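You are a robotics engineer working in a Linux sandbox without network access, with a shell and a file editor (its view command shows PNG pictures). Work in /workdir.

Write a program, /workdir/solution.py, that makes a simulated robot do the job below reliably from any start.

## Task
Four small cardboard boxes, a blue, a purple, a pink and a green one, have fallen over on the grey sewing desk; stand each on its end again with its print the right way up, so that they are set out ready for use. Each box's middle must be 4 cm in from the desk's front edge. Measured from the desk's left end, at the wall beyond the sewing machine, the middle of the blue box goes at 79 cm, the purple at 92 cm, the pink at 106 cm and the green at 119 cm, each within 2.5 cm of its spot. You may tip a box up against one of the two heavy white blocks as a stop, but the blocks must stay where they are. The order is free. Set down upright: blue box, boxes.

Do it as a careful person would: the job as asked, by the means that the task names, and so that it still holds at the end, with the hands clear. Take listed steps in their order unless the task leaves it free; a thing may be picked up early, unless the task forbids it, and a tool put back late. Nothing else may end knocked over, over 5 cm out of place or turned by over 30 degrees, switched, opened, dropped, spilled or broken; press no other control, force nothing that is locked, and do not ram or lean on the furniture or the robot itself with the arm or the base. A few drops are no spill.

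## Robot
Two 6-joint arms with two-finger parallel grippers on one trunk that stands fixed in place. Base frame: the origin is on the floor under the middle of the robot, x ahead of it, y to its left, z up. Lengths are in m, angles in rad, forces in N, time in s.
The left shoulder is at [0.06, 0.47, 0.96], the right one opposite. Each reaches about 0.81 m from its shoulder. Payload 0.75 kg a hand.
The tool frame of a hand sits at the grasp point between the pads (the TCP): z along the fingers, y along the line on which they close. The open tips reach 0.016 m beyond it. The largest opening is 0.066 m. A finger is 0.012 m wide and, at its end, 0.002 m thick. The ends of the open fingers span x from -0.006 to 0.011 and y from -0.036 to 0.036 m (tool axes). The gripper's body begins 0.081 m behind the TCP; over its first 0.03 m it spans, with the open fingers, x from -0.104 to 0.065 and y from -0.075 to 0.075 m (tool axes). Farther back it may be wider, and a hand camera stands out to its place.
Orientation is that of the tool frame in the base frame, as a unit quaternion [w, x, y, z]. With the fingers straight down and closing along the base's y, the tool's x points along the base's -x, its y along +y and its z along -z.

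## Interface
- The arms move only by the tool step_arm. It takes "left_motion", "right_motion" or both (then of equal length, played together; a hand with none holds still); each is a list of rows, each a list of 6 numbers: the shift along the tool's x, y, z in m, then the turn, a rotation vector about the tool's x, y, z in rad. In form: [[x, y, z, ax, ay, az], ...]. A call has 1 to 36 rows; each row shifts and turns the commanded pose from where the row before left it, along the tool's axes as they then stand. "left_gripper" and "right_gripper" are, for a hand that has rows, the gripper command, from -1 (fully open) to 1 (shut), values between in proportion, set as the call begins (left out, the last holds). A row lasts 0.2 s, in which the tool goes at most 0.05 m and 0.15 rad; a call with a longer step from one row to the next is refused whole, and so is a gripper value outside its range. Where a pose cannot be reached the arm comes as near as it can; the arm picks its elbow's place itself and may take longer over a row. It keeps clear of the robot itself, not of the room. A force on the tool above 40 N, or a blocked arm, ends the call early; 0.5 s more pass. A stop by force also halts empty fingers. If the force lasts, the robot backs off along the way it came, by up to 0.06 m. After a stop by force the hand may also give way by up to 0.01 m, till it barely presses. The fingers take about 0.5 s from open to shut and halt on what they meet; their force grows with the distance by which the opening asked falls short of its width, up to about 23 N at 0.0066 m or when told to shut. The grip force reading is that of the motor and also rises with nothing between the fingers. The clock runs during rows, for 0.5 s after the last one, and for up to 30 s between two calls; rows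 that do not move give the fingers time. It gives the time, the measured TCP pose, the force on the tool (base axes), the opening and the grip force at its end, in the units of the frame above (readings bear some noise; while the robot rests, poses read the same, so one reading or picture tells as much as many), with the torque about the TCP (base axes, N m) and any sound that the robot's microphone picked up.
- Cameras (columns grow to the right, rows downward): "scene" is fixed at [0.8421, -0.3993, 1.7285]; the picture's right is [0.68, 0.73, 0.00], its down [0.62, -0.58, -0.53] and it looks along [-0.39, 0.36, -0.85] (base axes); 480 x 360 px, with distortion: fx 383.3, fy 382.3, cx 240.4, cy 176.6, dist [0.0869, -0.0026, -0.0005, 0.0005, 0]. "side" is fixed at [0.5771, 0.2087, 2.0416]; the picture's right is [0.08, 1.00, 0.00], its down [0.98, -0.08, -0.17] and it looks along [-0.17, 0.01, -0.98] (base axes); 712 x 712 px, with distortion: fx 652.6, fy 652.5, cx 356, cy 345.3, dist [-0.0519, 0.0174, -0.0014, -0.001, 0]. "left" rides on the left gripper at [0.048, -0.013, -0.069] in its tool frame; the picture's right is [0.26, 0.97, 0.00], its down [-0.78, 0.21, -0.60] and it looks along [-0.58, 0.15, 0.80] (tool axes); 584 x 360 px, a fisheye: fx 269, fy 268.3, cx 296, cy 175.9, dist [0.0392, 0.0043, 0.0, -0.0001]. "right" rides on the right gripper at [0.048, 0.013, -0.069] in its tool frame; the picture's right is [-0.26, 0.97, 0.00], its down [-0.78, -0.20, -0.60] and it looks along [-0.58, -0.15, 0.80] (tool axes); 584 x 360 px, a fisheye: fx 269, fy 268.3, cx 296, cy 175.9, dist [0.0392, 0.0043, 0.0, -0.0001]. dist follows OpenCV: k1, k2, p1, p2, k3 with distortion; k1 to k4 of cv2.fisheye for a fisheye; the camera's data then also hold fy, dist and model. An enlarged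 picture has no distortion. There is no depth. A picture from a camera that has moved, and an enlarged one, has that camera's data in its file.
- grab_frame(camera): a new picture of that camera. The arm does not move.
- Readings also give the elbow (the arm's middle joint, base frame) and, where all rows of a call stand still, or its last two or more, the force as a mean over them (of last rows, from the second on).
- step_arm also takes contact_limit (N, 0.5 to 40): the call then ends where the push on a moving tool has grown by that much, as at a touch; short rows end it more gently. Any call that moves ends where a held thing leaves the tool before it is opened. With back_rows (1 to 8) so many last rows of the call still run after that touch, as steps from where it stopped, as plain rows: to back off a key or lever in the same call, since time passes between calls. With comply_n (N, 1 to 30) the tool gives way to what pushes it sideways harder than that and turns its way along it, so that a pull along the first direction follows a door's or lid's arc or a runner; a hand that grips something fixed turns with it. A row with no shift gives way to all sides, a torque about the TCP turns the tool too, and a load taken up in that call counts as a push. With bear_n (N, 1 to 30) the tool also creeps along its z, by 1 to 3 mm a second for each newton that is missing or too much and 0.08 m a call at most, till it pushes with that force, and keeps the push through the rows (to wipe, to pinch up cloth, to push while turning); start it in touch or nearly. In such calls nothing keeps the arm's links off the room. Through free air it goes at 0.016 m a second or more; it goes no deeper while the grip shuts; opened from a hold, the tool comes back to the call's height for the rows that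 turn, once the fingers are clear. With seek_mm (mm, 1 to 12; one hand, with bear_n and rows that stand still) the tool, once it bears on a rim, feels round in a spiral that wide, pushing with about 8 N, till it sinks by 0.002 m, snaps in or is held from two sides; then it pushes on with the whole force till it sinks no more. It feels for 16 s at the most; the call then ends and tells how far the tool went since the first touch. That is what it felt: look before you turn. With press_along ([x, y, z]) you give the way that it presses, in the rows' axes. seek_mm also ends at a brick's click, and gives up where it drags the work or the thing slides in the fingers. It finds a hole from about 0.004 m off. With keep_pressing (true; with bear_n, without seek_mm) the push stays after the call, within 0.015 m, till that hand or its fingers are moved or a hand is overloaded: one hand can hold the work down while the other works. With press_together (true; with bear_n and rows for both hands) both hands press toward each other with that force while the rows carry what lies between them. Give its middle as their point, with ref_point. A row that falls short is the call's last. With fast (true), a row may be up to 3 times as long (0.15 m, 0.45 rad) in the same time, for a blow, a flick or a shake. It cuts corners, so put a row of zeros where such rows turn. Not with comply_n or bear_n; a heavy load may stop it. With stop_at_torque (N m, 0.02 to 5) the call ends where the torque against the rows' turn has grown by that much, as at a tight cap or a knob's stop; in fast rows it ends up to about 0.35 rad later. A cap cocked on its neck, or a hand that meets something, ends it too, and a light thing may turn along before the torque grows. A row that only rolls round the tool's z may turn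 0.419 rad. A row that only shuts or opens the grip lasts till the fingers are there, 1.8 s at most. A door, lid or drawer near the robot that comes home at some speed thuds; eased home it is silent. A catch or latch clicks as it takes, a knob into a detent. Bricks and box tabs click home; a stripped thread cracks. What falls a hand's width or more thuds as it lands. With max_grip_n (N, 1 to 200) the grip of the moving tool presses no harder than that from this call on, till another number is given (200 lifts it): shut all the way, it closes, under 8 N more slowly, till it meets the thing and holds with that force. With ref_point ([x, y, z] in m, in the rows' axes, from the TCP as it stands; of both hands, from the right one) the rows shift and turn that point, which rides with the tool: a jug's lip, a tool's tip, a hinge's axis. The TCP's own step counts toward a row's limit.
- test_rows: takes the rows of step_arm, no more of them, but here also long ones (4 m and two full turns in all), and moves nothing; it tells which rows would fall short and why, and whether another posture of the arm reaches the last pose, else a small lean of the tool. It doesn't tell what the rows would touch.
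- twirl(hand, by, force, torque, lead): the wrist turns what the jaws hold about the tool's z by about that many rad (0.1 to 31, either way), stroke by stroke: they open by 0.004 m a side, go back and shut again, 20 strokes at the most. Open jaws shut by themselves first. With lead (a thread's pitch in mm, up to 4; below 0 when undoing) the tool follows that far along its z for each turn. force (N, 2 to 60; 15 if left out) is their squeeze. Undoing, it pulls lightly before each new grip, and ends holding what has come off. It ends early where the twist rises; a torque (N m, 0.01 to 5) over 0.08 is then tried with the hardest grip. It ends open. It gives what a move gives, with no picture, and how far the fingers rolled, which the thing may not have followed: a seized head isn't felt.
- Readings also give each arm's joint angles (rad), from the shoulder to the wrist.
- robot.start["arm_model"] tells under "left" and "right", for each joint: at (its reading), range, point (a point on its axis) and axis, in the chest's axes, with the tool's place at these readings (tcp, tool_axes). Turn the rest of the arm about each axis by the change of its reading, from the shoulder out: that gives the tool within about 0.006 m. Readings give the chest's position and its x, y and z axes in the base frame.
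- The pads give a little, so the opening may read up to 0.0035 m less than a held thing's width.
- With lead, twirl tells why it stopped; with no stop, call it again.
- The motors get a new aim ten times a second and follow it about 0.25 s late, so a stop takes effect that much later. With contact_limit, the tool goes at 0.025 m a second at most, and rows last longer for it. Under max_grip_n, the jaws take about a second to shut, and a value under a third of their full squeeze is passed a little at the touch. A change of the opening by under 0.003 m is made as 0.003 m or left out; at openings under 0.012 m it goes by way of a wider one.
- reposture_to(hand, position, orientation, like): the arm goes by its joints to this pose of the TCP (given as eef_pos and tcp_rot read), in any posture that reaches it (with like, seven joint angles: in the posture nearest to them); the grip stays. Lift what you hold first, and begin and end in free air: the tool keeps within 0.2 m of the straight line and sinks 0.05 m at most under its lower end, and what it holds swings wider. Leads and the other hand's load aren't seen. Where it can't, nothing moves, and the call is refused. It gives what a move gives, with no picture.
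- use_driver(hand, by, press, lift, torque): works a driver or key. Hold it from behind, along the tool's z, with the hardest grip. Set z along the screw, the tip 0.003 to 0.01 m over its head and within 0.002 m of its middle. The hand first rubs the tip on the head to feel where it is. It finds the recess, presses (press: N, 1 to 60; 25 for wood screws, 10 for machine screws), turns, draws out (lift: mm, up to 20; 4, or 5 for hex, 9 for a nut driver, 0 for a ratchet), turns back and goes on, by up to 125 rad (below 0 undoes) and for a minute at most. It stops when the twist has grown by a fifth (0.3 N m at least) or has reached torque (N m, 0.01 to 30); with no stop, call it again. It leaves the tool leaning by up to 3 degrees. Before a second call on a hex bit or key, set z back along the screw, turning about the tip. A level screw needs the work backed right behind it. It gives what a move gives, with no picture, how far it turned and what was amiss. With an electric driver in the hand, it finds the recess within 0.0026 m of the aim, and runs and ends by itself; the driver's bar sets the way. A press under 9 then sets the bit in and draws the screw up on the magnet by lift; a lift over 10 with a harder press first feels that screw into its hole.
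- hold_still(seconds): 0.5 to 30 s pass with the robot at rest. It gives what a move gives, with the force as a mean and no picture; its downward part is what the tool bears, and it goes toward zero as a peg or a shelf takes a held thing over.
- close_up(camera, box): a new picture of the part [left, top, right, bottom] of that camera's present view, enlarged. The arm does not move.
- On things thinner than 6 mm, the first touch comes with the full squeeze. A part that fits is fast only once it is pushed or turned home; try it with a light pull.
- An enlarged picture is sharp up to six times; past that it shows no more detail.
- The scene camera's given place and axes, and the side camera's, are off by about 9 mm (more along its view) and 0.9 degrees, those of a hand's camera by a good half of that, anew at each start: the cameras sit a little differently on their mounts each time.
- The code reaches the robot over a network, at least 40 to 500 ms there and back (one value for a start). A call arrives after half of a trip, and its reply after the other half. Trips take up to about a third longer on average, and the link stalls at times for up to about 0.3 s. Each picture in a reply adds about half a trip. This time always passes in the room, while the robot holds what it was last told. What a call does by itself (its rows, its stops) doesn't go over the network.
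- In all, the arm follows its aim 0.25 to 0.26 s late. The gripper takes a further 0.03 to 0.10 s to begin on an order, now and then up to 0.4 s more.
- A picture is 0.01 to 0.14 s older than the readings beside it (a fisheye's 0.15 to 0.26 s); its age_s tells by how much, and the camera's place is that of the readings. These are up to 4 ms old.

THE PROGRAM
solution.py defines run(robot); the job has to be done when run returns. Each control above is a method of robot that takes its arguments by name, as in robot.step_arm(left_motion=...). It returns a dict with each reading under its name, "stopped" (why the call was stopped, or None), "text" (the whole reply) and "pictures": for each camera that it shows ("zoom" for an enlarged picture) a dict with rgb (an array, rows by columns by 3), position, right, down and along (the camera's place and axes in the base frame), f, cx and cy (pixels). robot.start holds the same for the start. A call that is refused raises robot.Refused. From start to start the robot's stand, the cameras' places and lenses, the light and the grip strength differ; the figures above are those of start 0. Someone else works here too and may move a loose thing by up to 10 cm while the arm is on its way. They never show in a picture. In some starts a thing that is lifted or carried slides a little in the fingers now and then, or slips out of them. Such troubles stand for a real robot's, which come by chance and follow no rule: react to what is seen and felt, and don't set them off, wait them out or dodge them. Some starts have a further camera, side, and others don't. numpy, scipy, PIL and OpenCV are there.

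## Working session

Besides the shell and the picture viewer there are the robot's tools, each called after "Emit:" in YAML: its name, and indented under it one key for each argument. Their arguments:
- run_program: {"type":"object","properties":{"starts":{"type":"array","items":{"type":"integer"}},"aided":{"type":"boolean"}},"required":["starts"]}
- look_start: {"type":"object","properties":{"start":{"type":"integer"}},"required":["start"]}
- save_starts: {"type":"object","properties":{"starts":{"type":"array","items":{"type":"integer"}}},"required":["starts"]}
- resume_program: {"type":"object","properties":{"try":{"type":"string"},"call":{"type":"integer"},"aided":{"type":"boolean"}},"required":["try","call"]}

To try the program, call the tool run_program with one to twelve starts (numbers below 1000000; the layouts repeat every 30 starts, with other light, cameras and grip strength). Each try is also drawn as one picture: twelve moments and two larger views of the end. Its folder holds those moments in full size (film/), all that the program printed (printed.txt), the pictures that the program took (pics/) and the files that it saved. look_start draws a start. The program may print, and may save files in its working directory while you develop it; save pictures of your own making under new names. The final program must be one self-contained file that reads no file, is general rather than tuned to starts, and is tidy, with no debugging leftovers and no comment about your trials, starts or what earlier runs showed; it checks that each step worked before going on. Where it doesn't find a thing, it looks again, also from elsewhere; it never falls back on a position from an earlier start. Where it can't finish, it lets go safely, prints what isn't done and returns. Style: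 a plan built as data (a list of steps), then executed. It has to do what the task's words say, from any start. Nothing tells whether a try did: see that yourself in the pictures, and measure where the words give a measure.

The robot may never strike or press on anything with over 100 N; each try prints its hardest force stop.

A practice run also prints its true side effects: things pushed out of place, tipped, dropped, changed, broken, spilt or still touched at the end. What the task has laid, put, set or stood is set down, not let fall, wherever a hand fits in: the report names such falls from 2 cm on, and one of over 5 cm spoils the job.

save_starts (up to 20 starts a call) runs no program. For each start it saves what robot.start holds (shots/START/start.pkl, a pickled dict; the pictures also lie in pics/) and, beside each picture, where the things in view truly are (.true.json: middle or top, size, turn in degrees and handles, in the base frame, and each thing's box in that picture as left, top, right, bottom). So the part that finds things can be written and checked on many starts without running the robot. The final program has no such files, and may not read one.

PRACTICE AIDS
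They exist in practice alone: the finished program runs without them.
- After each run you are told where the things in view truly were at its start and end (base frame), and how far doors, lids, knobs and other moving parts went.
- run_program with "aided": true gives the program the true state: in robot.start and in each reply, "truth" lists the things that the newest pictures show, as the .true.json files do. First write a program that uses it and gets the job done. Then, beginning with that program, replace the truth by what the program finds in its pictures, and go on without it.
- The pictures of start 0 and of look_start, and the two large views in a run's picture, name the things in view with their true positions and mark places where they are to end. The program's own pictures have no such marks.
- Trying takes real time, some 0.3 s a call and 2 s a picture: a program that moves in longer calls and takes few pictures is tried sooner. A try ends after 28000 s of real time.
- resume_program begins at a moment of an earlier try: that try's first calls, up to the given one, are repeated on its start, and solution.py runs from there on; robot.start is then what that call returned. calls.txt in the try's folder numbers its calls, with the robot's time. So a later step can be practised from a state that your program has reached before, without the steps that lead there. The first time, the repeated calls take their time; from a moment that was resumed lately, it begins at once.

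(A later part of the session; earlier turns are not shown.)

```bash
cd /workdir && wc -l src/*.py tools/*.py && cat tools/mk.sh
```

```text
   103 src/a_geometry.py
    89 src/b_print.py
   121 src/c_view.py
   302 src/c_zfit.py
    52 src/d_hand.py
   196 src/e_arm.py
    51 src/f_watch.py
    50 src/g_desk.py
   208 src/h_plan.py
   168 src/i_job.py
   269 src/j_work.py
    30 tools/brief.py
    11 tools/common.py
    33 tools/dev.py
    48 tools/exp1.py
    35 tools/exp2.py
    18 tools/helpers.py
    13 tools/jumps.py
    54 tools/lib0.py
    19 tools/logs.py
     6 tools/m.py
    12 tools/mont.py
    23 tools/rec.py
    25 tools/t_cal.py
    22 tools/t_dim.py
    12 tools/t_edge.py
    29 tools/t_err.py
    18 tools/t_find.py
    58 tools/t_finger.py
    42 tools/t_finger2.py
     8 tools/t_finger3.py
    26 tools/t_fric.py
    21 tools/t_hand.py
    14 tools/t_lag.py
    41 tools/t_moved.py
    15 tools/t_off.py
    18 tools/t_plan.py
    10 tools/t_ref.py
    31 tools/t_res.py
    55 tools/trace.py
    10 tools/x_flat.py
    38 tools/x_pinch.py
    17 tools/x_slip.py
  2421 total
#!/bin/bash
# usage: mk.sh [extra files] -> solution.py
cd /workdir; cat src/*.py "$@" > solution.py; python3 -m py_compile solution.py && wc -l solution.py
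```

```bash
cd /workdir && cat src/h_plan.py src/j_work.py
```

```text
# ---------------------------------------------------------------- planning a move
# A box's state is (x, y, heading, tilt, lift): tilt 0 is upright, lift is the gap under it.

ENTRY_OPENING, PICK_OPENING, HELD_OPENING, RELEASE_OPENING = 0.050, 0.039, 0.032, 0.054
# How deep a grip reaches past a box's edges, each with its cost: a deeper one holds better.
GRIP_DEPTHS = {0.014: 0.6, 0.019: 0.25, 0.024: 0.0}
CARRY_LIFT = 0.015
HOVER = 0.05
LEAST_ROUTE_COST = 0.6
ROBOT_TABLE = (frame((-0.1, 0.0, 0.4)), np.array([0.3, 0.7, 0.435]))


def posed(states, level, flat=False):
    """The poses for these states; a flat box tilts toward a wide face instead of a narrow one."""
    x, y, heading, tilt, lift = np.moveaxis(states, -1, 0)
    poses = np.tile(np.eye(4), np.shape(x) + (1, 1))
    poses[..., :3, :3] = about(2, heading) @ about(1, tilt) @ about(2, -flat * QUARTER)
    poses[..., :3, 3] = np.stack([x, y, level + lift + np.abs(poses[..., 2, :3]) @ BOX_HALF], axis=-1)
    return poses


def state_of(box, flat=False):
    axes = box[:3, :3] @ about(2, flat * QUARTER)
    return np.array([*box[:2, 3], np.arctan2(-axes[0, 1], axes[1, 1]),
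                     np.arctan2(-axes[2, 0], axes[2, 2]), 0.0])


def grip_from(slant, spin, depth):
    """The tool's pose in a box's frame, for fingers on its wide faces and a hand at this slant."""
    axes = about(1, slant + np.pi) @ about(2, spin)
    reach = BOX_HALF - depth * np.array([0.95, 0, 1.15])
    return frame(np.clip(-0.15 * axes[:, 2], -reach, reach), axes)


def fingertips_at(point, axes):
    return frame(point - FINGERTIP * axes[:, 2], axes)


def tipping(stop, lean, spin):
    """The tool's way while its fingertips push a flat box against a stop and raise its free end.

    stop is a pose at the foot of a block's face, with x into the block.
    """
    angles, presses = np.radians([0, *range(0, 90, 4)]), [-0.025, *np.linspace(0.003, 0.008, 23)]
    tips = [about(1, angle) @ (press - 2 * BOX_HALF[2], 0, 0.02) - (2 * BOX_HALF[1] * np.sin(angle), 0, 0)
            for angle, press in zip(angles, presses)]
    return stop @ np.array([fingertips_at(tip, hand_axes(lean) @ about(2, spin)) for tip in tips])


def backed_off(tools, distance=HOVER):
    """Tool poses moved halfway between straight up and back along the fingers."""
    tools = np.array(tools)
    tools[..., :3, 3] += distance * unit(UP - tools[..., :3, 2] + 1e-9)
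    return tools


def gaps(poses, parts, obstacles):
    """For each pose, the least gap between the convex parts that ride on it and the obstacles."""
    least, low, high = np.inf, parts.min(axis=1), parts.max(axis=1)
    for body, half in obstacles:
        local = inverse(body) @ poses
        turn, shift = local[..., :3, :3], local[..., None, :3, 3]
        ends = np.einsum("...ij,pkj->k...pi", turn, parts, optimize=True) + shift
        middle, size = -shift @ turn, (half @ np.abs(turn))[..., None, :]
        apart = np.max([ends.min(axis=0) - half, -half - ends.max(axis=0),
                        low - middle - size, middle - size - high], axis=(0, -1))
        least = np.minimum(least, apart.min(axis=-1))
    return least


def risk(gap):
    """A cost that grows steeply as a gap shrinks: 1 at a touch, prohibitive beyond."""
    return np.exp(-np.maximum(gap, 0) / 0.007) + 4000 * np.maximum(-gap, 0)


@dataclass
class Move:
    """One box's move: by which arm, held how, through which states, with which ends to choose from."""
    cost: float
    arm: Arm
    grip: np.ndarray
    route: np.ndarray
    goals: tuple = ()
    holding: bool = False


class Planner:
    """Finds grips and routes among obstacles on the desk."""
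    most_cost, flat, lifts = 8.0, False, (CARRY_LIFT, 0.15)
    kinds = list(product(np.radians(np.arange(-180, 180, 10)), (0, np.pi), GRIP_DEPTHS))
    all_grips = np.array([grip_from(*kind) for kind in kinds])
    grip_costs = np.array([GRIP_DEPTHS[depth] for *_, depth in kinds])

    def __init__(self, things, level, edge):
        self.things, self.level, self.edge = things, level, edge
        self.obstacles = things + [ROBOT_TABLE, (frame((edge + 1, 0, level - 0.5)), np.array([1, 2, 0.5]))]
        self.random = np.random.default_rng(0)

    def posed(self, states):
        return posed(states, self.level, self.flat)

    def hand_gaps(self, arm, tools, opening):
        return np.minimum(gaps(tools, hand_parts(opening), self.obstacles), 0.06 * arm.linkage.slack(tools))

    def box_gaps(self, boxes):
        to_edge = boxes[..., 0, 3] - np.abs(boxes[..., 0, :3]) @ BOX_HALF - self.edge
        return np.minimum(gaps(boxes, corners(np.eye(4))[None], self.things), to_edge)

    def access(self, arm, states, grips, opening):
        """For each state and grip, the cost of coming or leaving with open fingers."""
        tools = self.posed(states)[:, None] @ grips
        usable = (arm.linkage.slack(tools) > 0) & (tools[..., 2, 2] < -0.25)
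        tools, costs = tools[usable], np.full(usable.shape, np.inf)
        way = np.array([backed_off(tools, distance) for distance in (0, HOVER / 2, HOVER)])
        costs[usable] = risk(self.hand_gaps(arm, way, opening).min(axis=0)) + (1 + tools[:, 2, 2]) ** 2
        return costs

    def arrival(self, arm, goals, grips):
        """For each of the goals' states and each grip, the cost of leaving the box so."""
        states, dislikes = goals
        dislikes = dislikes + risk(self.box_gaps(self.posed(states)))
        return dislikes[:, None] + self.access(arm, states, grips, RELEASE_OPENING)

    def ease(self, arms, states, goals):
        """For each state, about what a move from there to one of the goals would cost."""
        grips, costs = self.all_grips[self.grip_costs == 0], []
        for arm in arms:
            finish = self.arrival(arm, goals, grips).min(axis=0)
            good = finish < self.most_cost
            pick = self.access(arm, states, grips[good], PICK_OPENING)
            costs.append((pick + finish[good]).min(axis=1, initial=np.inf))
        return np.min(costs, axis=0) + LEAST_ROUTE_COST

    def route(self, arm, grip, start, end):
        """The best way between two states through two others, by sampling round the best so far."""
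        def clearances(states):
            boxes = self.posed(states)
            return np.stack([self.hand_gaps(arm, boxes @ grip, HELD_OPENING), self.box_gaps(boxes)], -1)

        touching = np.minimum(clearances(start), 0)
        first, last = (np.append(state[:4], max(state[4], self.lifts[0])) for state in (start, end))
        best, spread = np.linspace(first, last, 4), np.array([0.04, 0.04, 0.5, 0.5, 0.02])
        for scale in (1, 1, 0.6, 0.4, 0.2):
            routes = np.tile(best, (40, 1, 1))
            routes[1:, 1:3] += scale * spread * self.random.normal(size=(39, 2, 5))
            routes[..., 4] = np.clip(routes[..., 4], *self.lifts)
            routes[..., 3] = np.clip(routes[..., 3], *sorted([start[3], end[3]]))
            states = np.linspace(routes[:, :-1], routes[:, 1:], 8, axis=2).reshape(40, -1, 5)
            risks = risk((clearances(states) - touching).min(axis=-1))
            lengths = np.linalg.norm(np.diff(routes, axis=1) * (1, 1, 0.08, 0.08, 1), axis=2).sum(axis=1)
            costs = 3 * risks.mean(axis=1) + risks.max(axis=1) + lengths + 10 * routes[..., 4].max(axis=1)
            best = routes[np.argmin(costs)]
        return Move(costs.min(), arm, grip, np.array([start, *best, end]))

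    def grips(self, arm, start):
        """The grips by which this arm can take a box, and their costs."""
        costs = self.access(arm, start[None], self.all_grips, PICK_OPENING)[0] + self.grip_costs
        return self.all_grips[costs < self.most_cost], costs[costs < self.most_cost]

    def best_move(self, holds, start, goals):
        """The best move from a state to one of several, or None.

        holds gives for each arm its possible grips and their costs; goals the end states and theirs.
        """
        ends, options, best = goals[0].copy(), [], None
        ends[:, 2:4] = start[2:4] + (ends[:, 2:4] - start[2:4] + np.pi) % (2 * np.pi) - np.pi
        for arm, (grips, costs) in holds.items():
            costs = costs + self.arrival(arm, goals, grips)
            options += [(costs[end, grip], arm, grips[grip], ends[end])
                        for end, grip in np.argwhere(costs < self.most_cost)]
        for cost, arm, grip, end in sorted(options, key=lambda option: option[0])[:24]:
            limit = best.cost if best else self.most_cost
            if cost + LEAST_ROUTE_COST < limit:
                move = self.route(arm, grip, start, end)
                move.cost, move.goals = move.cost + cost, goals
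                best = move if move.cost < limit else best
        return best


class FlatPlanner(Planner):
    """Plans for a box that lies flat: too wide to grip, it is slid along under the fingertips."""
    flat, lifts = True, (0.0, 0.0)
    all_grips = np.array([fingertips_at((0, BOX_HALF[1], 0), about(0, -QUARTER) @ hand_axes(*kind))
                          for kind in product((-30, -15, 0, 15, 30), range(0, 360, 30))])
    grip_costs = np.zeros(len(all_grips))

    def stops(self, blocks):
        """Places along the blocks' front faces."""
        stops = []
        for block, quarters, aside in product(blocks, range(4), (-0.02, 0, 0.02)):
            face = block @ frame(turn=(0, 0, quarters * QUARTER))
            if face[0, 0] > 0.7:
                stops.append(face @ frame((-BLOCK_HALF[quarters % 2], aside, -BLOCK_HALF[2])))
        return stops

    @staticmethod
    def before(stops):
        """The states in which the box is ready to be tipped up, foot first or top first."""
        states = [(*apply(stop, (-BOX_HALF[2] - 0.008, 0, 0))[:2], np.arctan2(stop[1, 0], stop[0, 0]) + turn,
                   -QUARTER, 0) for stop in stops for turn in (0, np.pi)]
        return np.reshape(states, (-1, 5))

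    def best_tipping(self, arms, stop):
        """The cost, the arm and the tool's way for tipping the box up against this stop."""
        ways = [(arm, tipping(stop, lean, spin)) for arm, lean, spin in product(arms, (25, 35, 45), (0, np.pi))]
        return min(((risk(self.hand_gaps(arm, way, PICK_OPENING)).max(), arm, way) for arm, way in ways),
                   key=lambda option: option[0])


# ---------------------------------------------------------------- moving the boxes

GRIP_FORCE = 10
PLACED_WITHIN, GOOD_ENOUGH = 0.01, 0.018
RISKY = 4.0
HEADINGS = np.radians(np.arange(-180, 180, 15))


class Worker(Workplace):
    """Stands the boxes on their spots. While one is being moved, self.move tells how."""
    move = None

    def is_placed(self, colour, within):
        box = self.boxes.get(colour)
        return (box is not None and self.left_end is not None and lie_of(box) == "upright"
                and np.linalg.norm(box[:2, 3] - self.spot(colour)) < within)

    def planner(self, colour, kind=Planner):
        return kind(self.things(colour), self.level, self.front)

    def on_spot(self, colour):
        """The states in which a box is done, and their costs: facing the front is best."""
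        return np.array([(*self.spot(colour), heading, 0, 0) for heading in HEADINGS]), np.abs(np.cos(HEADINGS))

    def aside(self, colour):
        """Free states nearby, each at the cost of getting the box from there onto its spot."""
        planner, near = self.planner(colour), self.boxes[colour][:2, 3]
        states = np.array(list(product(self.front + np.arange(0.08, 0.21, 0.04),
                                       near[1] + np.arange(-0.12, 0.13, 0.04),
                                       HEADINGS[::2], (0, -QUARTER, QUARTER), [0])))
        states = states[planner.box_gaps(posed(states, self.level)) > 0.015]
        costs = np.minimum(planner.ease(self.arms, states, self.on_spot(colour)), RISKY)
        return states, costs + np.linalg.norm(states[:, :2] - near, axis=1)

    def choose_move(self, colour):
        """Plan a move to the box's spot or, where that is safer, to a better place to start from."""
        planner, start = self.planner(colour), state_of(self.boxes[colour])
        holds = {arm: planner.grips(arm, start) for arm in self.arms}
        moves = [planner.best_move(holds, start, self.on_spot(colour))]
        if not moves[0] or moves[0].cost > RISKY:
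            states, costs = self.aside(colour)
            useful = (costs < RISKY) & (np.abs(states - start).max(axis=1) > 0.03)
            moves.append(planner.best_move(holds, start, (states[useful], costs[useful])))
        if not any(moves):
            raise Stuck(f"there is no way to move the {colour} box")
        self.move = min(filter(None, moves), key=lambda move: move.cost)

    def confirm(self, colour):
        """Look at the box from the hand, and give the tool's pose for the planned grip."""
        view, known = self.move.arm.look(), self.boxes[colour]
        score, box = best_of([view], colour, [known], self.things(colour), trust=0.1)
        if score < WELL_SEEN - 0.05 or not alike(box, known, 0.015):
            raise Trouble(f"the {colour} box is not as it was")
        self.boxes[colour] = box
        return view.believed @ inverse(view.pose) @ box @ self.move.grip

    def confirm_others(self, colour):
        for view, (other, box) in product(self.views_of_things(), self.boxes.items()):
            match, share = overlap(view, other, box, self.things(other))
            if other != colour and share > 0.6 and match < 0.3:
                raise Trouble(f"the {other} box is not where it was")

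    def hover(self, colour, opening):
        """Bring the hand over the box, see that all is as planned, and give the pose to go on to."""
        arm = self.move.arm
        arm.set_fingers(opening)
        self.travel(arm, backed_off(self.boxes[colour] @ self.move.grip, 2 * HOVER))
        arm.settle(backed_off(self.confirm(colour), HOVER + 0.005), 0.003)
        self.confirm_others(colour)
        return self.confirm(colour)

    def reach_for(self, colour):
        """Bring the open fingers round the box, narrowing them on the way to spare its neighbours."""
        arm, tool = self.move.arm, self.hover(colour, ENTRY_OPENING)
        depth = (BOX_HALF - np.abs(self.move.grip[:3, 3]))[[0, 2]].min()
        arm.settle(backed_off(tool, depth + 0.02))
        arm.move(backed_off(tool, depth), step=0.006)
        arm.set_fingers(PICK_OPENING)
        arm.settle(tool, 0.003, step=0.006)

    def grip(self, colour):
        self.move.arm.set_fingers(0, GRIP_FORCE)
        self.move.holding = True
        self.check_hold(colour)

    def check_hold(self, colour):
        """See how the box sits in the fingers, and tell whether it has slid."""
        move, arm = self.move, self.move.arm
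        if abs(arm.opening - HELD_OPENING) > 0.005:
            raise Trouble(f"the {colour} box is not in the fingers")
        before, self.boxes[colour] = move.grip, arm.pose @ inverse(move.grip)
        room_views = self.close_ups(self.boxes[colour][:3, 3], (0.09, 0.09, 0.03))
        score, grip, box = fit_held(arm.look(empty=False), room_views, colour, before, self.things(colour))
        if score > WELL_SEEN:
            move.grip, self.boxes[colour] = grip, box
        return not alike(move.grip, before, 0.007)

    def plan_onward(self, colour, goals):
        """Plan afresh from where the held box is now."""
        move, box = self.move, self.boxes[colour]
        start = state_of(box)
        start[4] = max(box[2, 3] - half_height(box) - self.level, 0)
        onward = self.planner(colour).best_move({move.arm: (move.grip[None], np.zeros(1))}, start, goals)
        if not onward:
            raise Trouble(f"there is no way on with the {colour} box as it is held")
        move.route, move.goals = onward.route, goals

    def carry(self, colour):
        """Follow the route to just over its end; if the box slides in the fingers, plan afresh."""
        move = self.move
        for _ in range(12):
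            start, end = move.route[:2]
            count = int(np.abs(end - start)[2:4].max() / 0.085) + 2
            move.arm.move(*posed(np.linspace(start, end, count)[1:], self.level) @ move.grip)
            move.route = move.route[1:]
            if self.check_hold(colour):
                self.plan_onward(colour, move.goals)
            if len(move.route) == 2:
                return
        raise Trouble(f"the {colour} box keeps sliding in the fingers")

    def set_down(self, colour):
        """Correct by what the cameras see till the box hangs just over its place, and lower it."""
        arm, goal = self.move.arm, posed(self.move.route[-1], self.level)
        for attempt in range(3):
            seen_grip = inverse(self.boxes[colour]) @ arm.pose
            shift, turn = difference(self.boxes[colour], goal)
            if attempt and np.linalg.norm(shift[:2]) < 0.004 and np.linalg.norm(turn[:2]) < 0.05:
                break
            arm.settle(nudged(goal, 0.01 * UP) @ seen_grip, step=0.008)
            self.check_hold(colour)
        arm.move(nudged(goal, -0.003 * UP) @ inverse(self.boxes[colour]) @ arm.pose, step=0.004, learn=0)
        self.boxes[colour] = goal

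    def release(self, colour):
        arm = self.move.arm
        arm.set_fingers(RELEASE_OPENING)
        self.move.holding = False
        arm.move(backed_off(arm.aim), step=0.01)

    def choose_slide(self, colour):
        """Plan to slide a flat box to a block at which there is room to tip it up."""
        planner = self.planner(colour, FlatPlanner)
        start, stops = state_of(self.boxes[colour], flat=True), planner.stops(self.blocks)
        costs = [planner.best_tipping(self.arms, stop)[0] + top_first for stop in stops for top_first in (0, 2)]
        holds = {arm: planner.grips(arm, start) for arm in self.arms}
        self.move = planner.best_move(holds, start, (planner.before(stops), np.array(costs)))
        if not self.move:
            raise Stuck(f"the {colour} box lies flat and cannot be brought to a block")

    def slide(self, colour):
        """Press lightly on the flat box and take it along its route."""
        move, tool = self.move, self.hover(colour, ENTRY_OPENING)
        move.route[0] = state_of(self.boxes[colour], flat=True)
        states = np.concatenate(np.linspace(move.route[:-1], move.route[1:], 8, axis=1))
        tools = posed(states, self.level - 0.005, flat=True) @ move.grip
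        move.arm.settle(nudged(tool, 0.008 * UP), step=0.008)
        move.arm.move(*tools, step=0.008, turn=0.06, learn=0)
        move.arm.move(nudged(move.arm.aim, HOVER * UP), step=0.008, learn=0)
        self.boxes[colour] = posed(move.route[-1], self.level, flat=True)

    def stop_for(self, colour):
        """The place on a block before which the flat box lies ready, if there is one."""
        planner = self.planner(colour, FlatPlanner)
        for stop in planner.stops(self.blocks):
            if any(alike(self.boxes[colour], ready, 0.014) for ready in planner.posed(planner.before([stop]))):
                return stop
        return None

    def tip_up(self, colour):
        """Push the flat box against its block, and raise its free end till it stands."""
        cost, arm, tools = self.planner(colour, FlatPlanner).best_tipping(self.arms, self.stop_for(colour))
        if cost > RISKY:
            raise Stuck(f"there is no room to tip the {colour} box up")
        self.move = Move(cost, arm, inverse(self.boxes[colour]) @ tools[0], None)
        tools[:, :3, 3] += difference(self.hover(colour, PICK_OPENING), tools[0])[0]
        arm.settle(tools[0], step=0.008)
        arm.move(*tools[1:], step=0.005, learn=0)
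        arm.move(nudged(arm.aim, HOVER * UP), step=0.008, learn=0)
        del self.boxes[colour]

    def let_go(self, colour):
        """After trouble: put down what is still held, and take the hand straight up."""
        arm = self.move.arm
        if self.move.holding and abs(arm.opening - HELD_OPENING) < 0.005:
            try:
                self.check_hold(colour)
                self.plan_onward(colour, self.aside(colour))
                self.carry(colour)
                self.set_down(colour)
            except Trouble:
                box = arm.pose @ inverse(self.move.grip)
                with suppress(Trouble):
                    arm.move(nudged(arm.pose, (self.level + half_height(box) - box[2, 3]) * UP),
                             step=0.004, learn=0)
        if self.move.holding:
            self.boxes.pop(colour, None)
            if arm.opening > 0.01:
                arm.set_fingers(RELEASE_OPENING)
        arm.move(nudged(arm.aim, HOVER * UP), step=0.008, learn=0)

    def steps_for(self, colour):
        if lie_of(self.boxes[colour]) != "flat":
            return MOVE_STEPS
        return SLIDE_STEPS if self.stop_for(colour) is None else TIP_STEPS

    def stand(self, colour, within):
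        """Get one box onto its spot, by as many moves as that takes."""
        for _ in range(6):
            if self.is_placed(colour, within):
                return
            if colour not in self.boxes:
                raise Stuck(f"the {colour} box is not to be seen")
            self.move = None
            try:
                for step in self.steps_for(colour):
                    getattr(self, step)(colour)
            except Trouble as trouble:
                print(f"{trouble}; looking again")
                self.let_go(colour)
            self.survey()

    def finish(self):
        """Take the hands clear and tell how the job stands."""
        with suppress(Trouble):
            self.park()
        left = [colour for colour in ORDER if not self.is_placed(colour, GOOD_ENOUGH)]
        print("not done: " + ", ".join(left) if left else "all four boxes stand on their spots")


# ---------------------------------------------------------------- the plan

# The outer box of each pair goes first, which makes room for the hand at the inner one.
ORDER = ("blue", "purple", "green", "pink")
PREPARATION = ["park", "find_boxes", "calibrate", "measure_front_edge", "measure_left_end", "survey"]
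MOVE_STEPS = ["choose_move", "reach_for", "grip", "carry", "set_down", "release"]
SLIDE_STEPS = ["choose_slide", "slide"]
TIP_STEPS = ["tip_up"]


def make_plan():
    """The job as (step, arguments). Later rounds take up what was in the way or has been disturbed."""
    rounds = (PLACED_WITHIN, GOOD_ENOUGH, GOOD_ENOUGH)
    return ([(step, ()) for step in PREPARATION]
            + [("stand", (colour, within)) for within in rounds for colour in ORDER])


def execute(worker, step, arguments):
    """Do a step, again if it goes wrong; tell whether the job can go on."""
    for _ in range(3):
        try:
            getattr(worker, step)(*arguments)
            return True
        except Stuck as stuck:
            print(stuck)
            return True
        except Trouble as trouble:
            print(trouble)
    return False


def run(robot):
    worker = Worker(robot)
    for step, arguments in make_plan():
        if not execute(worker, step, arguments):
            break
    worker.finish()
```

```bash
cd /workdir && cat src/a_geometry.py src/e_arm.py src/f_watch.py src/i_job.py
```

```text
"""Stand four fallen boxes upright along the front edge of the sewing desk.

The boxes are found by fitting a model of their shape and print to the cameras' pictures.
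Each one is gripped across its thickness with a leaning hand, turned upright in the air
and set down on its spot, which is measured from the desk's front edge and left end.
"""
from contextlib import suppress
from dataclasses import dataclass
from functools import lru_cache, partial
from itertools import product

import cv2
import numpy as np
from scipy import ndimage
from scipy.spatial.transform import Rotation

# The job: distances in m from the desk's left end and from its front edge.
FROM_LEFT_END = {"blue": 0.79, "purple": 0.92, "pink": 1.06, "green": 1.19}
FROM_FRONT_EDGE = 0.04

# A box's frame: x across its width, y through its thickness, z toward the top of its print.
BOX_HALF = np.array([0.070, 0.032, 0.105]) / 2
BLOCK_HALF = np.array([0.060, 0.090, 0.060]) / 2
USUAL_DESK_HEIGHT = 0.72
WORK_AREA = np.array([(0.26, -0.45), (0.74, 0.45)])
UP = np.array([0.0, 0.0, 1.0])
QUARTER = np.pi / 2


# ---------------------------------------------------------------- poses (4 x 4 matrices)

def frame(position=(0, 0, 0), turn=(0, 0, 0)):
    """A pose from a position and a rotation vector or matrix."""
    pose = np.eye(4)
    turn = np.asarray(turn, float)
    pose[:3, :3] = turn if turn.ndim == 2 else cv2.Rodrigues(turn)[0]
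    pose[:3, 3] = position
    return pose


def inverse(pose):
    return frame(-pose[:3, 3] @ pose[:3, :3], pose[:3, :3].T)


def apply(pose, points):
    return np.asarray(points) @ pose[:3, :3].T + pose[:3, 3]


def rotation_vector(matrix):
    return Rotation.from_matrix(matrix[:3, :3]).as_rotvec()


def nudged(pose, shift=(0, 0, 0), turn=(0, 0, 0)):
    """The pose shifted, and turned about its own origin, along the outer frame's axes."""
    return frame(pose[:3, 3] + shift, frame(turn=turn)[:3, :3] @ pose[:3, :3])


def difference(pose, other):
    """The shift and turn with which nudged() takes other to pose."""
    return pose[:3, 3] - other[:3, 3], rotation_vector(pose[:3, :3] @ other[:3, :3].T)


def alike(pose, other, distance):
    """Whether two poses are within this distance, and within a turn to match."""
    shift, turn = difference(pose, other)
    return np.linalg.norm(shift) < distance and np.linalg.norm(turn) < 16 * distance


def unit(vector):
    return vector / np.linalg.norm(vector, axis=-1, keepdims=True)


def spun(angle, lie=np.eye(3)):
    """The orientation lie, turned about the vertical."""
    return frame(turn=(0, 0, angle))[:3, :3] @ lie


# The ways a box can rest: its orientation, and the turn after which it looks the same again.
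LIES = {
    "upright": (np.eye(3), np.pi),
    "upside down": (np.diag([-1.0, 1.0, -1.0]), np.pi),
    "on its side": (frame(turn=(0, -QUARTER, 0))[:3, :3], 2 * np.pi),
    "flat": (frame(turn=(QUARTER, 0, 0))[:3, :3], 2 * np.pi),
}


def lie_of(box):
    axis = np.argmax(np.abs(box[2, :3]))
    return ("on its side", "flat", "upright" if box[2, 2] > 0 else "upside down")[axis]


def half_height(pose, half=BOX_HALF):
    return np.abs(pose[2, :3]) @ half


def resting(x, y, orientation, level, half=BOX_HALF):
    """The pose of a body that rests on the given level with its middle over (x, y)."""
    return frame((x, y, level + np.abs(orientation[2]) @ half), orientation)


def corners(pose, half=BOX_HALF):
    return apply(pose, np.array(list(np.ndindex(2, 2, 2))) * 2 * half - half)


# ---------------------------------------------------------------- the arms

def about(axis, angles):
    """Rotation matrices about x, y or z (0, 1, 2), for any array of angles."""
    cross, angles = np.cross(np.eye(3), np.eye(3)[axis]), np.asarray(angles)[..., None, None]
    return np.eye(3) + np.sin(angles) * cross + (1 - np.cos(angles)) * (cross @ cross)


def hand_axes(lean=0.0, heading=0.0):
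    """Fingers down and closing along y, tipped forward by lean, then turned to heading (degrees)."""
    return about(2, np.radians(heading)) @ about(1, np.radians(180 - lean))


class Linkage:
    """An arm as three links. Its angles: swing, shoulder, elbow, roll, wrist bend and spin."""
    # The ranges within which moves are planned, and what the joints have to spare beyond them.
    least = np.array([-2.9, -1.5, 0.3, -2.92, 0.3, -2.92])
    most = np.array([2.9, 1.38, 2.6, 2.92, 2.12, 2.92])
    spare = np.array([0.1, 0.03, 0.08, 0.11, 0.06, 0.11])

    def __init__(self, model, chest):
        self.shoulder, elbow, wrist, tip = np.array(
            [model["point"][1], model["point"][3], model["point"][5], model["tcp"]]) + chest
        self.upper, self.fore, self.hand = np.linalg.norm(
            [elbow - self.shoulder, wrist - elbow, tip - wrist], axis=1)

    def angles(self, tools):
        wrist = tools[..., :3, 3] - self.hand * tools[..., :3, 2] - self.shoulder
        x, y, z = np.moveaxis(wrist, -1, 0)
        spread = (x * x + y * y + z * z - self.upper ** 2 - self.fore ** 2) / (2 * self.upper * self.fore)
        swing, elbow = np.arctan2(y, x), np.arccos(np.clip(spread, -1, 0.98))
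        shoulder = np.arctan2(np.hypot(x, y), z) - np.arctan2(
            self.fore * np.sin(elbow), self.upper + self.fore * np.cos(elbow))
        rest = about(1, -shoulder - elbow) @ about(2, -swing) @ tools[..., :3, :3]
        return np.stack([swing, shoulder, elbow, np.arctan2(rest[..., 1, 2], rest[..., 0, 2]),
                         np.arccos(np.clip(rest[..., 2, 2], -1, 1)),
                         np.arctan2(rest[..., 2, 1], -rest[..., 2, 0])], axis=-1)

    def slack(self, tools):
        """How far (rad) the arm stays from its joints' ends and from being straight."""
        angles = self.angles(tools)
        return np.minimum(angles - self.least, self.most - angles).min(axis=-1)

    def tool(self, angles):
        swing, shoulder, elbow, roll, bend, spin = angles
        upper = about(2, swing) @ about(1, shoulder)
        fore = upper @ about(1, elbow)
        hand = fore @ about(2, roll) @ about(1, bend) @ about(2, spin)
        return frame(self.shoulder + self.upper * upper[:, 2] + self.fore * fore[:, 2]
                     + self.hand * hand[:, 2], hand)


WIDEST = 0.066
# How far (degrees) each joint trails its command by sag and by friction; and the more so per m of reach.
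TRAIL = np.array([[0, 0, -0.3, 0, 0, 0], [0.1, 0, 0.32, 0.14, 0.2, 0.14]])
TRAIL_PER_M = np.array([[0, -2.9, 0, 0, 0, 0], [0, 2.35, 0, 0, 0, 0]])


class Trouble(Exception):
    """A step did not work out."""


class Stuck(Exception):
    """There is nothing to be done about a box as things stand."""


def between(start, end, step, turn):
    """Poses from just after start to end, at most step (m) and turn (rad) apart."""
    shift, twist = difference(end, start)
    count = int(max(np.linalg.norm(shift) / step, np.linalg.norm(twist) / turn)) + 1
    return [nudged(start, shift * k / count, twist * k / count) for k in range(1, count + 1)]


class Arm:
    """Moves one arm to true poses, allowing for its joints' offsets, sag and friction."""
    doubt = np.radians([1.2, 0.9, 1.3, 3.0, 1.8, 3.0])
    wobble = [[0.0015] * 3, [0.007] * 3]

    def __init__(self, robot, side):
        self.robot, self.side, self.reply = robot, side, robot.start
        self.outward = 1 if side == "left" else -1
        self.linkage = Linkage(robot.start["arm_model"][side], robot.start["chest position"])
        self.given_mount = inverse(self.reading()) @ View(robot.start["pictures"][side]).given
        self.mount, self.mount_score = self.given_mount, 0.0
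        self.offsets = np.zeros(6)
        self.take_bearings()

    def take_bearings(self):
        """Reckon from where the tool rests which pose the robot has been told."""
        self.trim, self.drag = np.zeros((2, 6))
        self.aim = self.pose
        self.told = self.command_for(self.aim)

    def reading(self):
        turn = Rotation.from_quat(np.roll(self.reply[self.side + "_tcp_rot"], -1))
        return frame(self.reply[self.side + "_eef_pos"], turn.as_matrix())

    def true_pose(self, reading, offsets):
        return self.linkage.tool(self.linkage.angles(reading) + offsets)

    @property
    def pose(self):
        return self.true_pose(self.reading(), self.offsets)

    @property
    def opening(self):
        return self.reply[self.side + "_opening"]

    def command_for(self, pose):
        reach = np.linalg.norm((apply(pose, (0, 0, -0.1)) - self.linkage.shoulder)[:2])
        sag, friction = np.radians(TRAIL + reach * TRAIL_PER_M)
        angles = self.linkage.angles(pose) - self.offsets + self.trim + sag + friction * self.drag
        return self.linkage.tool(np.clip(angles, Linkage.least - Linkage.spare, Linkage.most + Linkage.spare))

    def play(self, rows, **options):
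        for first in range(0, len(rows), 36):
            motion = {self.side + "_motion": np.array(rows[first:first + 36]).tolist()}
            self.reply = self.robot.step_arm(**motion, **options)
            if self.reply["stopped"]:
                self.take_bearings()
                self.told = self.reading()
                raise Trouble(f"the {self.side} arm was {self.reply['stopped'].split(';')[0]}")
            if "out of reach" in self.reply["text"]:
                self.take_bearings()
                raise Trouble(f"the {self.side} arm came to the end of its reach")

    def move(self, *poses, step=0.02, turn=0.09, learn=0.5):
        """Go through these poses, and allow for a share of the last one's miss from then on."""
        rows, angles = [], self.linkage.angles
        for pose in poses:
            for aim in between(self.aim, pose, step, turn):
                self.drag = np.clip(self.drag + (angles(aim) - angles(self.aim)) / 0.002, -1, 1)
                self.aim = aim
                for told in between(self.told, self.command_for(aim), 0.045, 0.14):
                    change = inverse(self.told) @ told
                    rows.append([*change[:3, 3], *rotation_vector(change)])
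                    self.told = told
        self.play(rows + [[0.0] * 6])
        if learn:
            miss = angles(self.aim) - angles(self.pose)
            self.trim = np.clip(self.trim + learn * miss, -0.04, 0.04)
            self.drag = np.where(np.abs(miss) > 0.004, np.sign(miss), self.drag)
        return difference(self.aim, self.pose)

    def travel(self, pose, height):
        """Go up to at least this height, swing over the pose by the joints, and come down to it."""
        start, end = (nudged(end, max(height - end[2, 3], 0) * UP) for end in (self.aim, pose))
        angles = np.clip(self.linkage.angles(np.array([start, end])), Linkage.least, Linkage.most)
        steps = np.linspace(*angles, int(np.abs(angles[1] - angles[0]).max() / 0.08) + 2)
        shift, turn = self.move(*map(self.linkage.tool, steps), pose, step=0.035, turn=0.13)
        if np.linalg.norm(shift) > 0.015 or np.linalg.norm(turn) > 0.05:
            self.take_bearings()
            self.move(pose)

    def settle(self, pose, within=0.002, **pace):
        """Go to the pose, and correct till the tool is there."""
        for _ in range(4):
            shift, turn = self.move(pose, learn=0.8, **pace)
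            miss = max(np.linalg.norm(shift), np.linalg.norm(turn) / 10)
            if miss < within:
                return
        if miss > 0.008:
            raise Trouble(f"the {self.side} hand does not get to its aim")

    def set_fingers(self, opening, force=200):
        command = {self.side + "_gripper": float(np.clip(1 - 2 * opening / WIDEST, -1, 1))}
        self.play([[0.0] * 6] * 5, max_grip_n=force, **command)

    def camera_pose(self, view, offsets):
        return self.true_pose(view.given @ inverse(self.given_mount), offsets) @ self.mount

    def look(self, empty=True):
        """A view from the hand's camera. Empty fingers also show how the camera is mounted."""
        view = View(self.robot.grab_frame(camera=self.side)["pictures"][self.side], self)
        if empty:
            mount, score = fit_mount(view, self.given_mount, self.opening)
            if score > self.mount_score:
                self.mount, self.mount_score = mount, score
                view.place()
        for side in (-1, 1):
            view.hide(finger(self.opening, side, np.linspace(0, 0.07, 12)), self.mount)
        return view

    def viewpoint(self, target, distance, lean, heading):
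        """The tool pose from which the camera sees the target clear of the fingers."""
        axes = hand_axes(lean, heading)
        return frame(target - axes @ apply(self.mount, distance * unit(np.array([0, -0.36, 1]))), axes)

    def shape(self):
        """The whole arm as it stands, as sets of points that span its convex parts."""
        pose, cube = self.pose, corners(np.eye(4), np.full(3, 0.04))
        joints = [self.linkage.shoulder, self.reply[self.side + "_elbow"],
                  apply(pose, (0, 0, -self.linkage.hand))]
        return ([np.concatenate([cube + a, cube + b]) for a, b in zip(joints, joints[1:])]
                + list(apply(pose, hand_parts(round(self.opening, 3)))))

class FixedCamera:
    """A camera in the room, with a correction (shift, turn) to its given pose."""
    wobble = [[0.001] * 3, [0.001] * 3]
    doubt = [[0.009] * 3, [0.012] * 3]

    def __init__(self, robot, name):
        self.robot, self.name = robot, name
        self.offsets = np.zeros((2, 3))
        self.whole = View(robot.start["pictures"][name])

    def camera_pose(self, view, offsets):
        return nudged(view.given, *offsets)

    def look(self, points, arms):
        """A close-up that takes in these points, less the arms; None if they are out of sight."""
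        pixels = self.whole.project(points, self.camera_pose(self.whole, self.offsets))
        low, high = np.int32(np.clip([pixels.min(axis=0), pixels.max(axis=0)], 0, self.whole.size))
        if min(high - low) < 20:
            return None
        reply = self.robot.close_up(camera=self.name, box=[*low.tolist(), *high.tolist()])
        view = View(reply["pictures"]["zoom"], self)
        for arm in arms:
            for part in arm.shape():
                view.hide(part)
        return view


def calibrate(borders, boxes):
    """Fit the cameras' poses, the joints' offsets and the boxes to all views at once.

    Sets the offsets, and gives the boxes and how much higher they are than was thought.
    """
    views = list(dict.fromkeys(border.view for border in borders))
    sources = list(dict.fromkeys(view.source for view in views))

    def scene(rise, slides, wobbles, *offsets):
        offsets = dict(zip(sources, offsets))
        cameras = {view: nudged(view.source.camera_pose(view, offsets[view.source]), *wobble)
                   for view, wobble in zip(views, wobbles)}
        return cameras, {colour: nudged(slid(box, *slide), rise * UP)
                         for (colour, box), slide in zip(boxes.items(), slides)}

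    fit = Fit(scene, 0.02, [[0.05, 0.05, 0.1]] * len(boxes), [view.source.wobble for view in views],
              *[source.doubt for source in sources])
    for scale in (200, 30, 8, 3):
        fit.improve(borders, scale)
    rise, _, _, *offsets = fit.unknowns()
    for source, offset in zip(sources, offsets):
        source.offsets = offset
    return fit.result(), float(rise)

# ---------------------------------------------------------------- looking and measuring

WELL_SEEN, BEYOND_DOUBT = 0.6, 0.72
TRAVEL_HEIGHT = 0.19
# Distance, lean and outward heading of a hand for a look at the boxes.
LOOKS = [(0.27, 20, 0), (0.22, 40, 0), (0.27, 25, -45), (0.22, -40, 90)]
# Distance from the wall, height and heading of the left hand for a look at the desk's end.
END_LOOKS = [(0.30, 0.25, 90), (0.22, 0.15, 80), (0.19, 0.15, 40), (0.15, 0.15, 0)]


class Workplace:
    """The arms and cameras, and what they have found on the desk."""

    def __init__(self, robot):
        self.arms = [Arm(robot, side) for side in ("left", "right")]
        self.cameras = [FixedCamera(robot, name) for name in ("side", "scene")
                        if name in robot.start["pictures"]]
        self.level, self.boxes, self.blocks = USUAL_DESK_HEIGHT, {}, []
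        self.front = self.slant = self.left_end = None

    def things(self, but=None):
        return bodies_of(self.boxes, but) + [(block, BLOCK_HALF) for block in self.blocks]

    def places(self):
        return np.array([pose[:3, 3] for pose, _ in self.things()])

    def missing(self):
        return [colour for colour in FROM_LEFT_END if colour not in self.boxes]

    def spot(self, colour):
        y = self.left_end - FROM_LEFT_END[colour]
        return np.array([self.front + self.slant * y + FROM_FRONT_EDGE, y])

    def travel(self, arm, pose):
        arm.travel(pose, self.level + TRAVEL_HEIGHT)

    def look_from(self, arm, pose):
        self.travel(arm, pose)
        return arm.look()

    def park(self):
        for arm in self.arms:
            pose = frame((0.17, 0.22 * arm.outward, 1.05), hand_axes(0, -60 * arm.outward))
            if np.linalg.norm(arm.aim[:3, 3] - pose[:3, 3]) > 0.02:
                self.travel(arm, pose)

    def close_ups(self, middle, half):
        views = [camera.look(corners(frame(middle), np.array(half)), self.arms) for camera in self.cameras]
        return [view for view in views if view]

    def views_of_things(self):
        low, high = self.places().min(axis=0), self.places().max(axis=0)
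        return self.close_ups((low + high) / 2, (high - low) / 2 + (0.15, 0.12, 0))

    def seek(self, views, look_closer=None):
        """Search these views for the missing boxes."""
        for colour in self.missing():
            best = WELL_SEEN
            for spot in likely_spots(views, colour, self.level)[:4]:
                closer = look_closer(spot, (0.1, 0.1, 0.03)) if look_closer else views
                score, box = search(closer, colour, spot, self.level, self.things(colour))
                if score > best:
                    best, self.boxes[colour] = score, box
                if best > BEYOND_DOUBT:
                    break

    def seek_from_room(self):
        low, high = WORK_AREA
        if self.missing():
            self.seek(self.close_ups([*(low + high) / 2, self.level], [*(high - low) / 2, 0]), self.close_ups)

    def seek_by_hand(self):
        for arm in self.arms:
            for y, lean, heading in ((0.1, 20, 0), (0.25, 20, -45), (0.05, -30, 90)):
                if self.missing():
                    target = np.array([WORK_AREA[0, 0] + 0.2, y * arm.outward, self.level])
                    self.seek([self.look_from(arm, arm.viewpoint(target, 0.33, lean, heading * arm.outward))])
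            self.park()

    def survey(self):
        """With the arms parked, confirm the known boxes, search for the others, and find the blocks."""
        self.park()
        views = self.views_of_things() if self.things() else []
        for colour, box in list(self.boxes.items()):
            score, self.boxes[colour] = best_of(views, colour, [box], self.things(colour), trust=0.04)
            if score < BEYOND_DOUBT:
                del self.boxes[colour]
        self.seek_from_room()
        self.seek_by_hand()
        blocks = find_blocks(views, self.level, self.boxes, self.places()) if views else []
        if len(blocks) >= len(self.blocks):
            self.blocks = blocks

    def find_boxes(self):
        """A first map of the boxes, from whichever of the room's cameras sees more of them."""
        cameras, maps = self.cameras, []
        for camera in cameras:
            self.cameras, self.boxes = [camera], {}
            self.seek_from_room()
            maps.append(self.boxes)
            if not self.missing():
                break
        self.cameras, self.boxes = cameras, max(maps, key=len)
        if len(self.boxes) < 2:
            self.seek_by_hand()
        if len(self.boxes) < 2:
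            raise Trouble("the boxes are not to be seen")

    def calibrate(self):
        """Bring cameras and arms to agree, by looking at the boxes from several sides."""
        borders = []

        def take_in(view, limit):
            for shift in [(0, 0, 0), (0.03, 0, 0), (-0.03, 0, 0), (0, 0.03, 0), (0, -0.03, 0)]:
                view.place()
                view.pose = nudged(view.believed, shift)
                met = register(view, self.boxes, limit)
                if len(met) >= 2:
                    borders.extend(met)
                    self.boxes, rise = calibrate(borders, self.boxes)
                    self.level += rise
                    return True
            return False

        self.cameras = [view.source for view in self.views_of_things() if take_in(view, 0.06)]
        for arm in self.arms:
            good = 0
            for distance, lean, heading in LOOKS:
                target = self.places().mean(axis=0) + (0, 0.06 * arm.outward, 0.015)
                view = self.look_from(arm, arm.viewpoint(target, distance, lean, heading * arm.outward))
                good += take_in(view, 0.08 if good else 0.25)
                arm.aim = arm.pose
            self.park()
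            if good < 2:
                raise Trouble(f"the {arm.side} hand's camera does not find the boxes")

    def measure_front_edge(self):
        middle, arm = np.array([WORK_AREA[0, 0] + 0.07, 0.0, self.level]), self.arms[0]
        from_above = frame(middle + (0.08, 0.1, 0.28), hand_axes(-20, 90))
        for look in (lambda: self.close_ups(middle, (0.12, 0.3, 0)), lambda: [self.look_from(arm, from_above)]):
            lines = [desk_border(view, FLOOR_HUE, middle, np.array([-1.0, 0, 0]), 0.13, 0.3)
                     for view in look() if view.eye[0] > WORK_AREA[0, 0]]
            lines = [line for line in lines if line[0] > 0.015]
            if lines:
                _, out, slant = np.mean(lines, axis=0)
                self.front, self.slant = middle[0] - out, -slant
                return
        raise Trouble("the desk's front edge is not to be seen")

    def measure_left_end(self):
        """Find the wall from afar, then measure from nearer and lower."""
        arm, x = self.arms[0], self.front + 0.07

        def seen_from(y, height, heading, about_at, reach):
            view = self.look_from(arm, frame((x, y, self.level + height), hand_axes(5, heading)))
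            clear, out, _ = desk_border(view, WALL_HUE, np.array([x + 0.01, about_at, self.level]),
                                        np.array([0, 1.0, 0]), reach, 0.06)
            return about_at + out if clear > 0.006 else None

        beside = arm.linkage.shoulder[1]
        rough = (seen_from(beside, 0.28, 90, beside + 0.5, 0.35)
                 or seen_from(beside + 0.05, 0.36, 70, beside + 0.5, 0.35))
        ends = [seen_from(min(rough - distance, beside + 0.43), height, heading, rough, 0.08)
                for distance, height, heading in END_LOOKS] if rough else []
        if not any(ends):
            raise Trouble("the desk's left end is not to be seen")
        self.left_end = np.median([end for end in ends if end])
```

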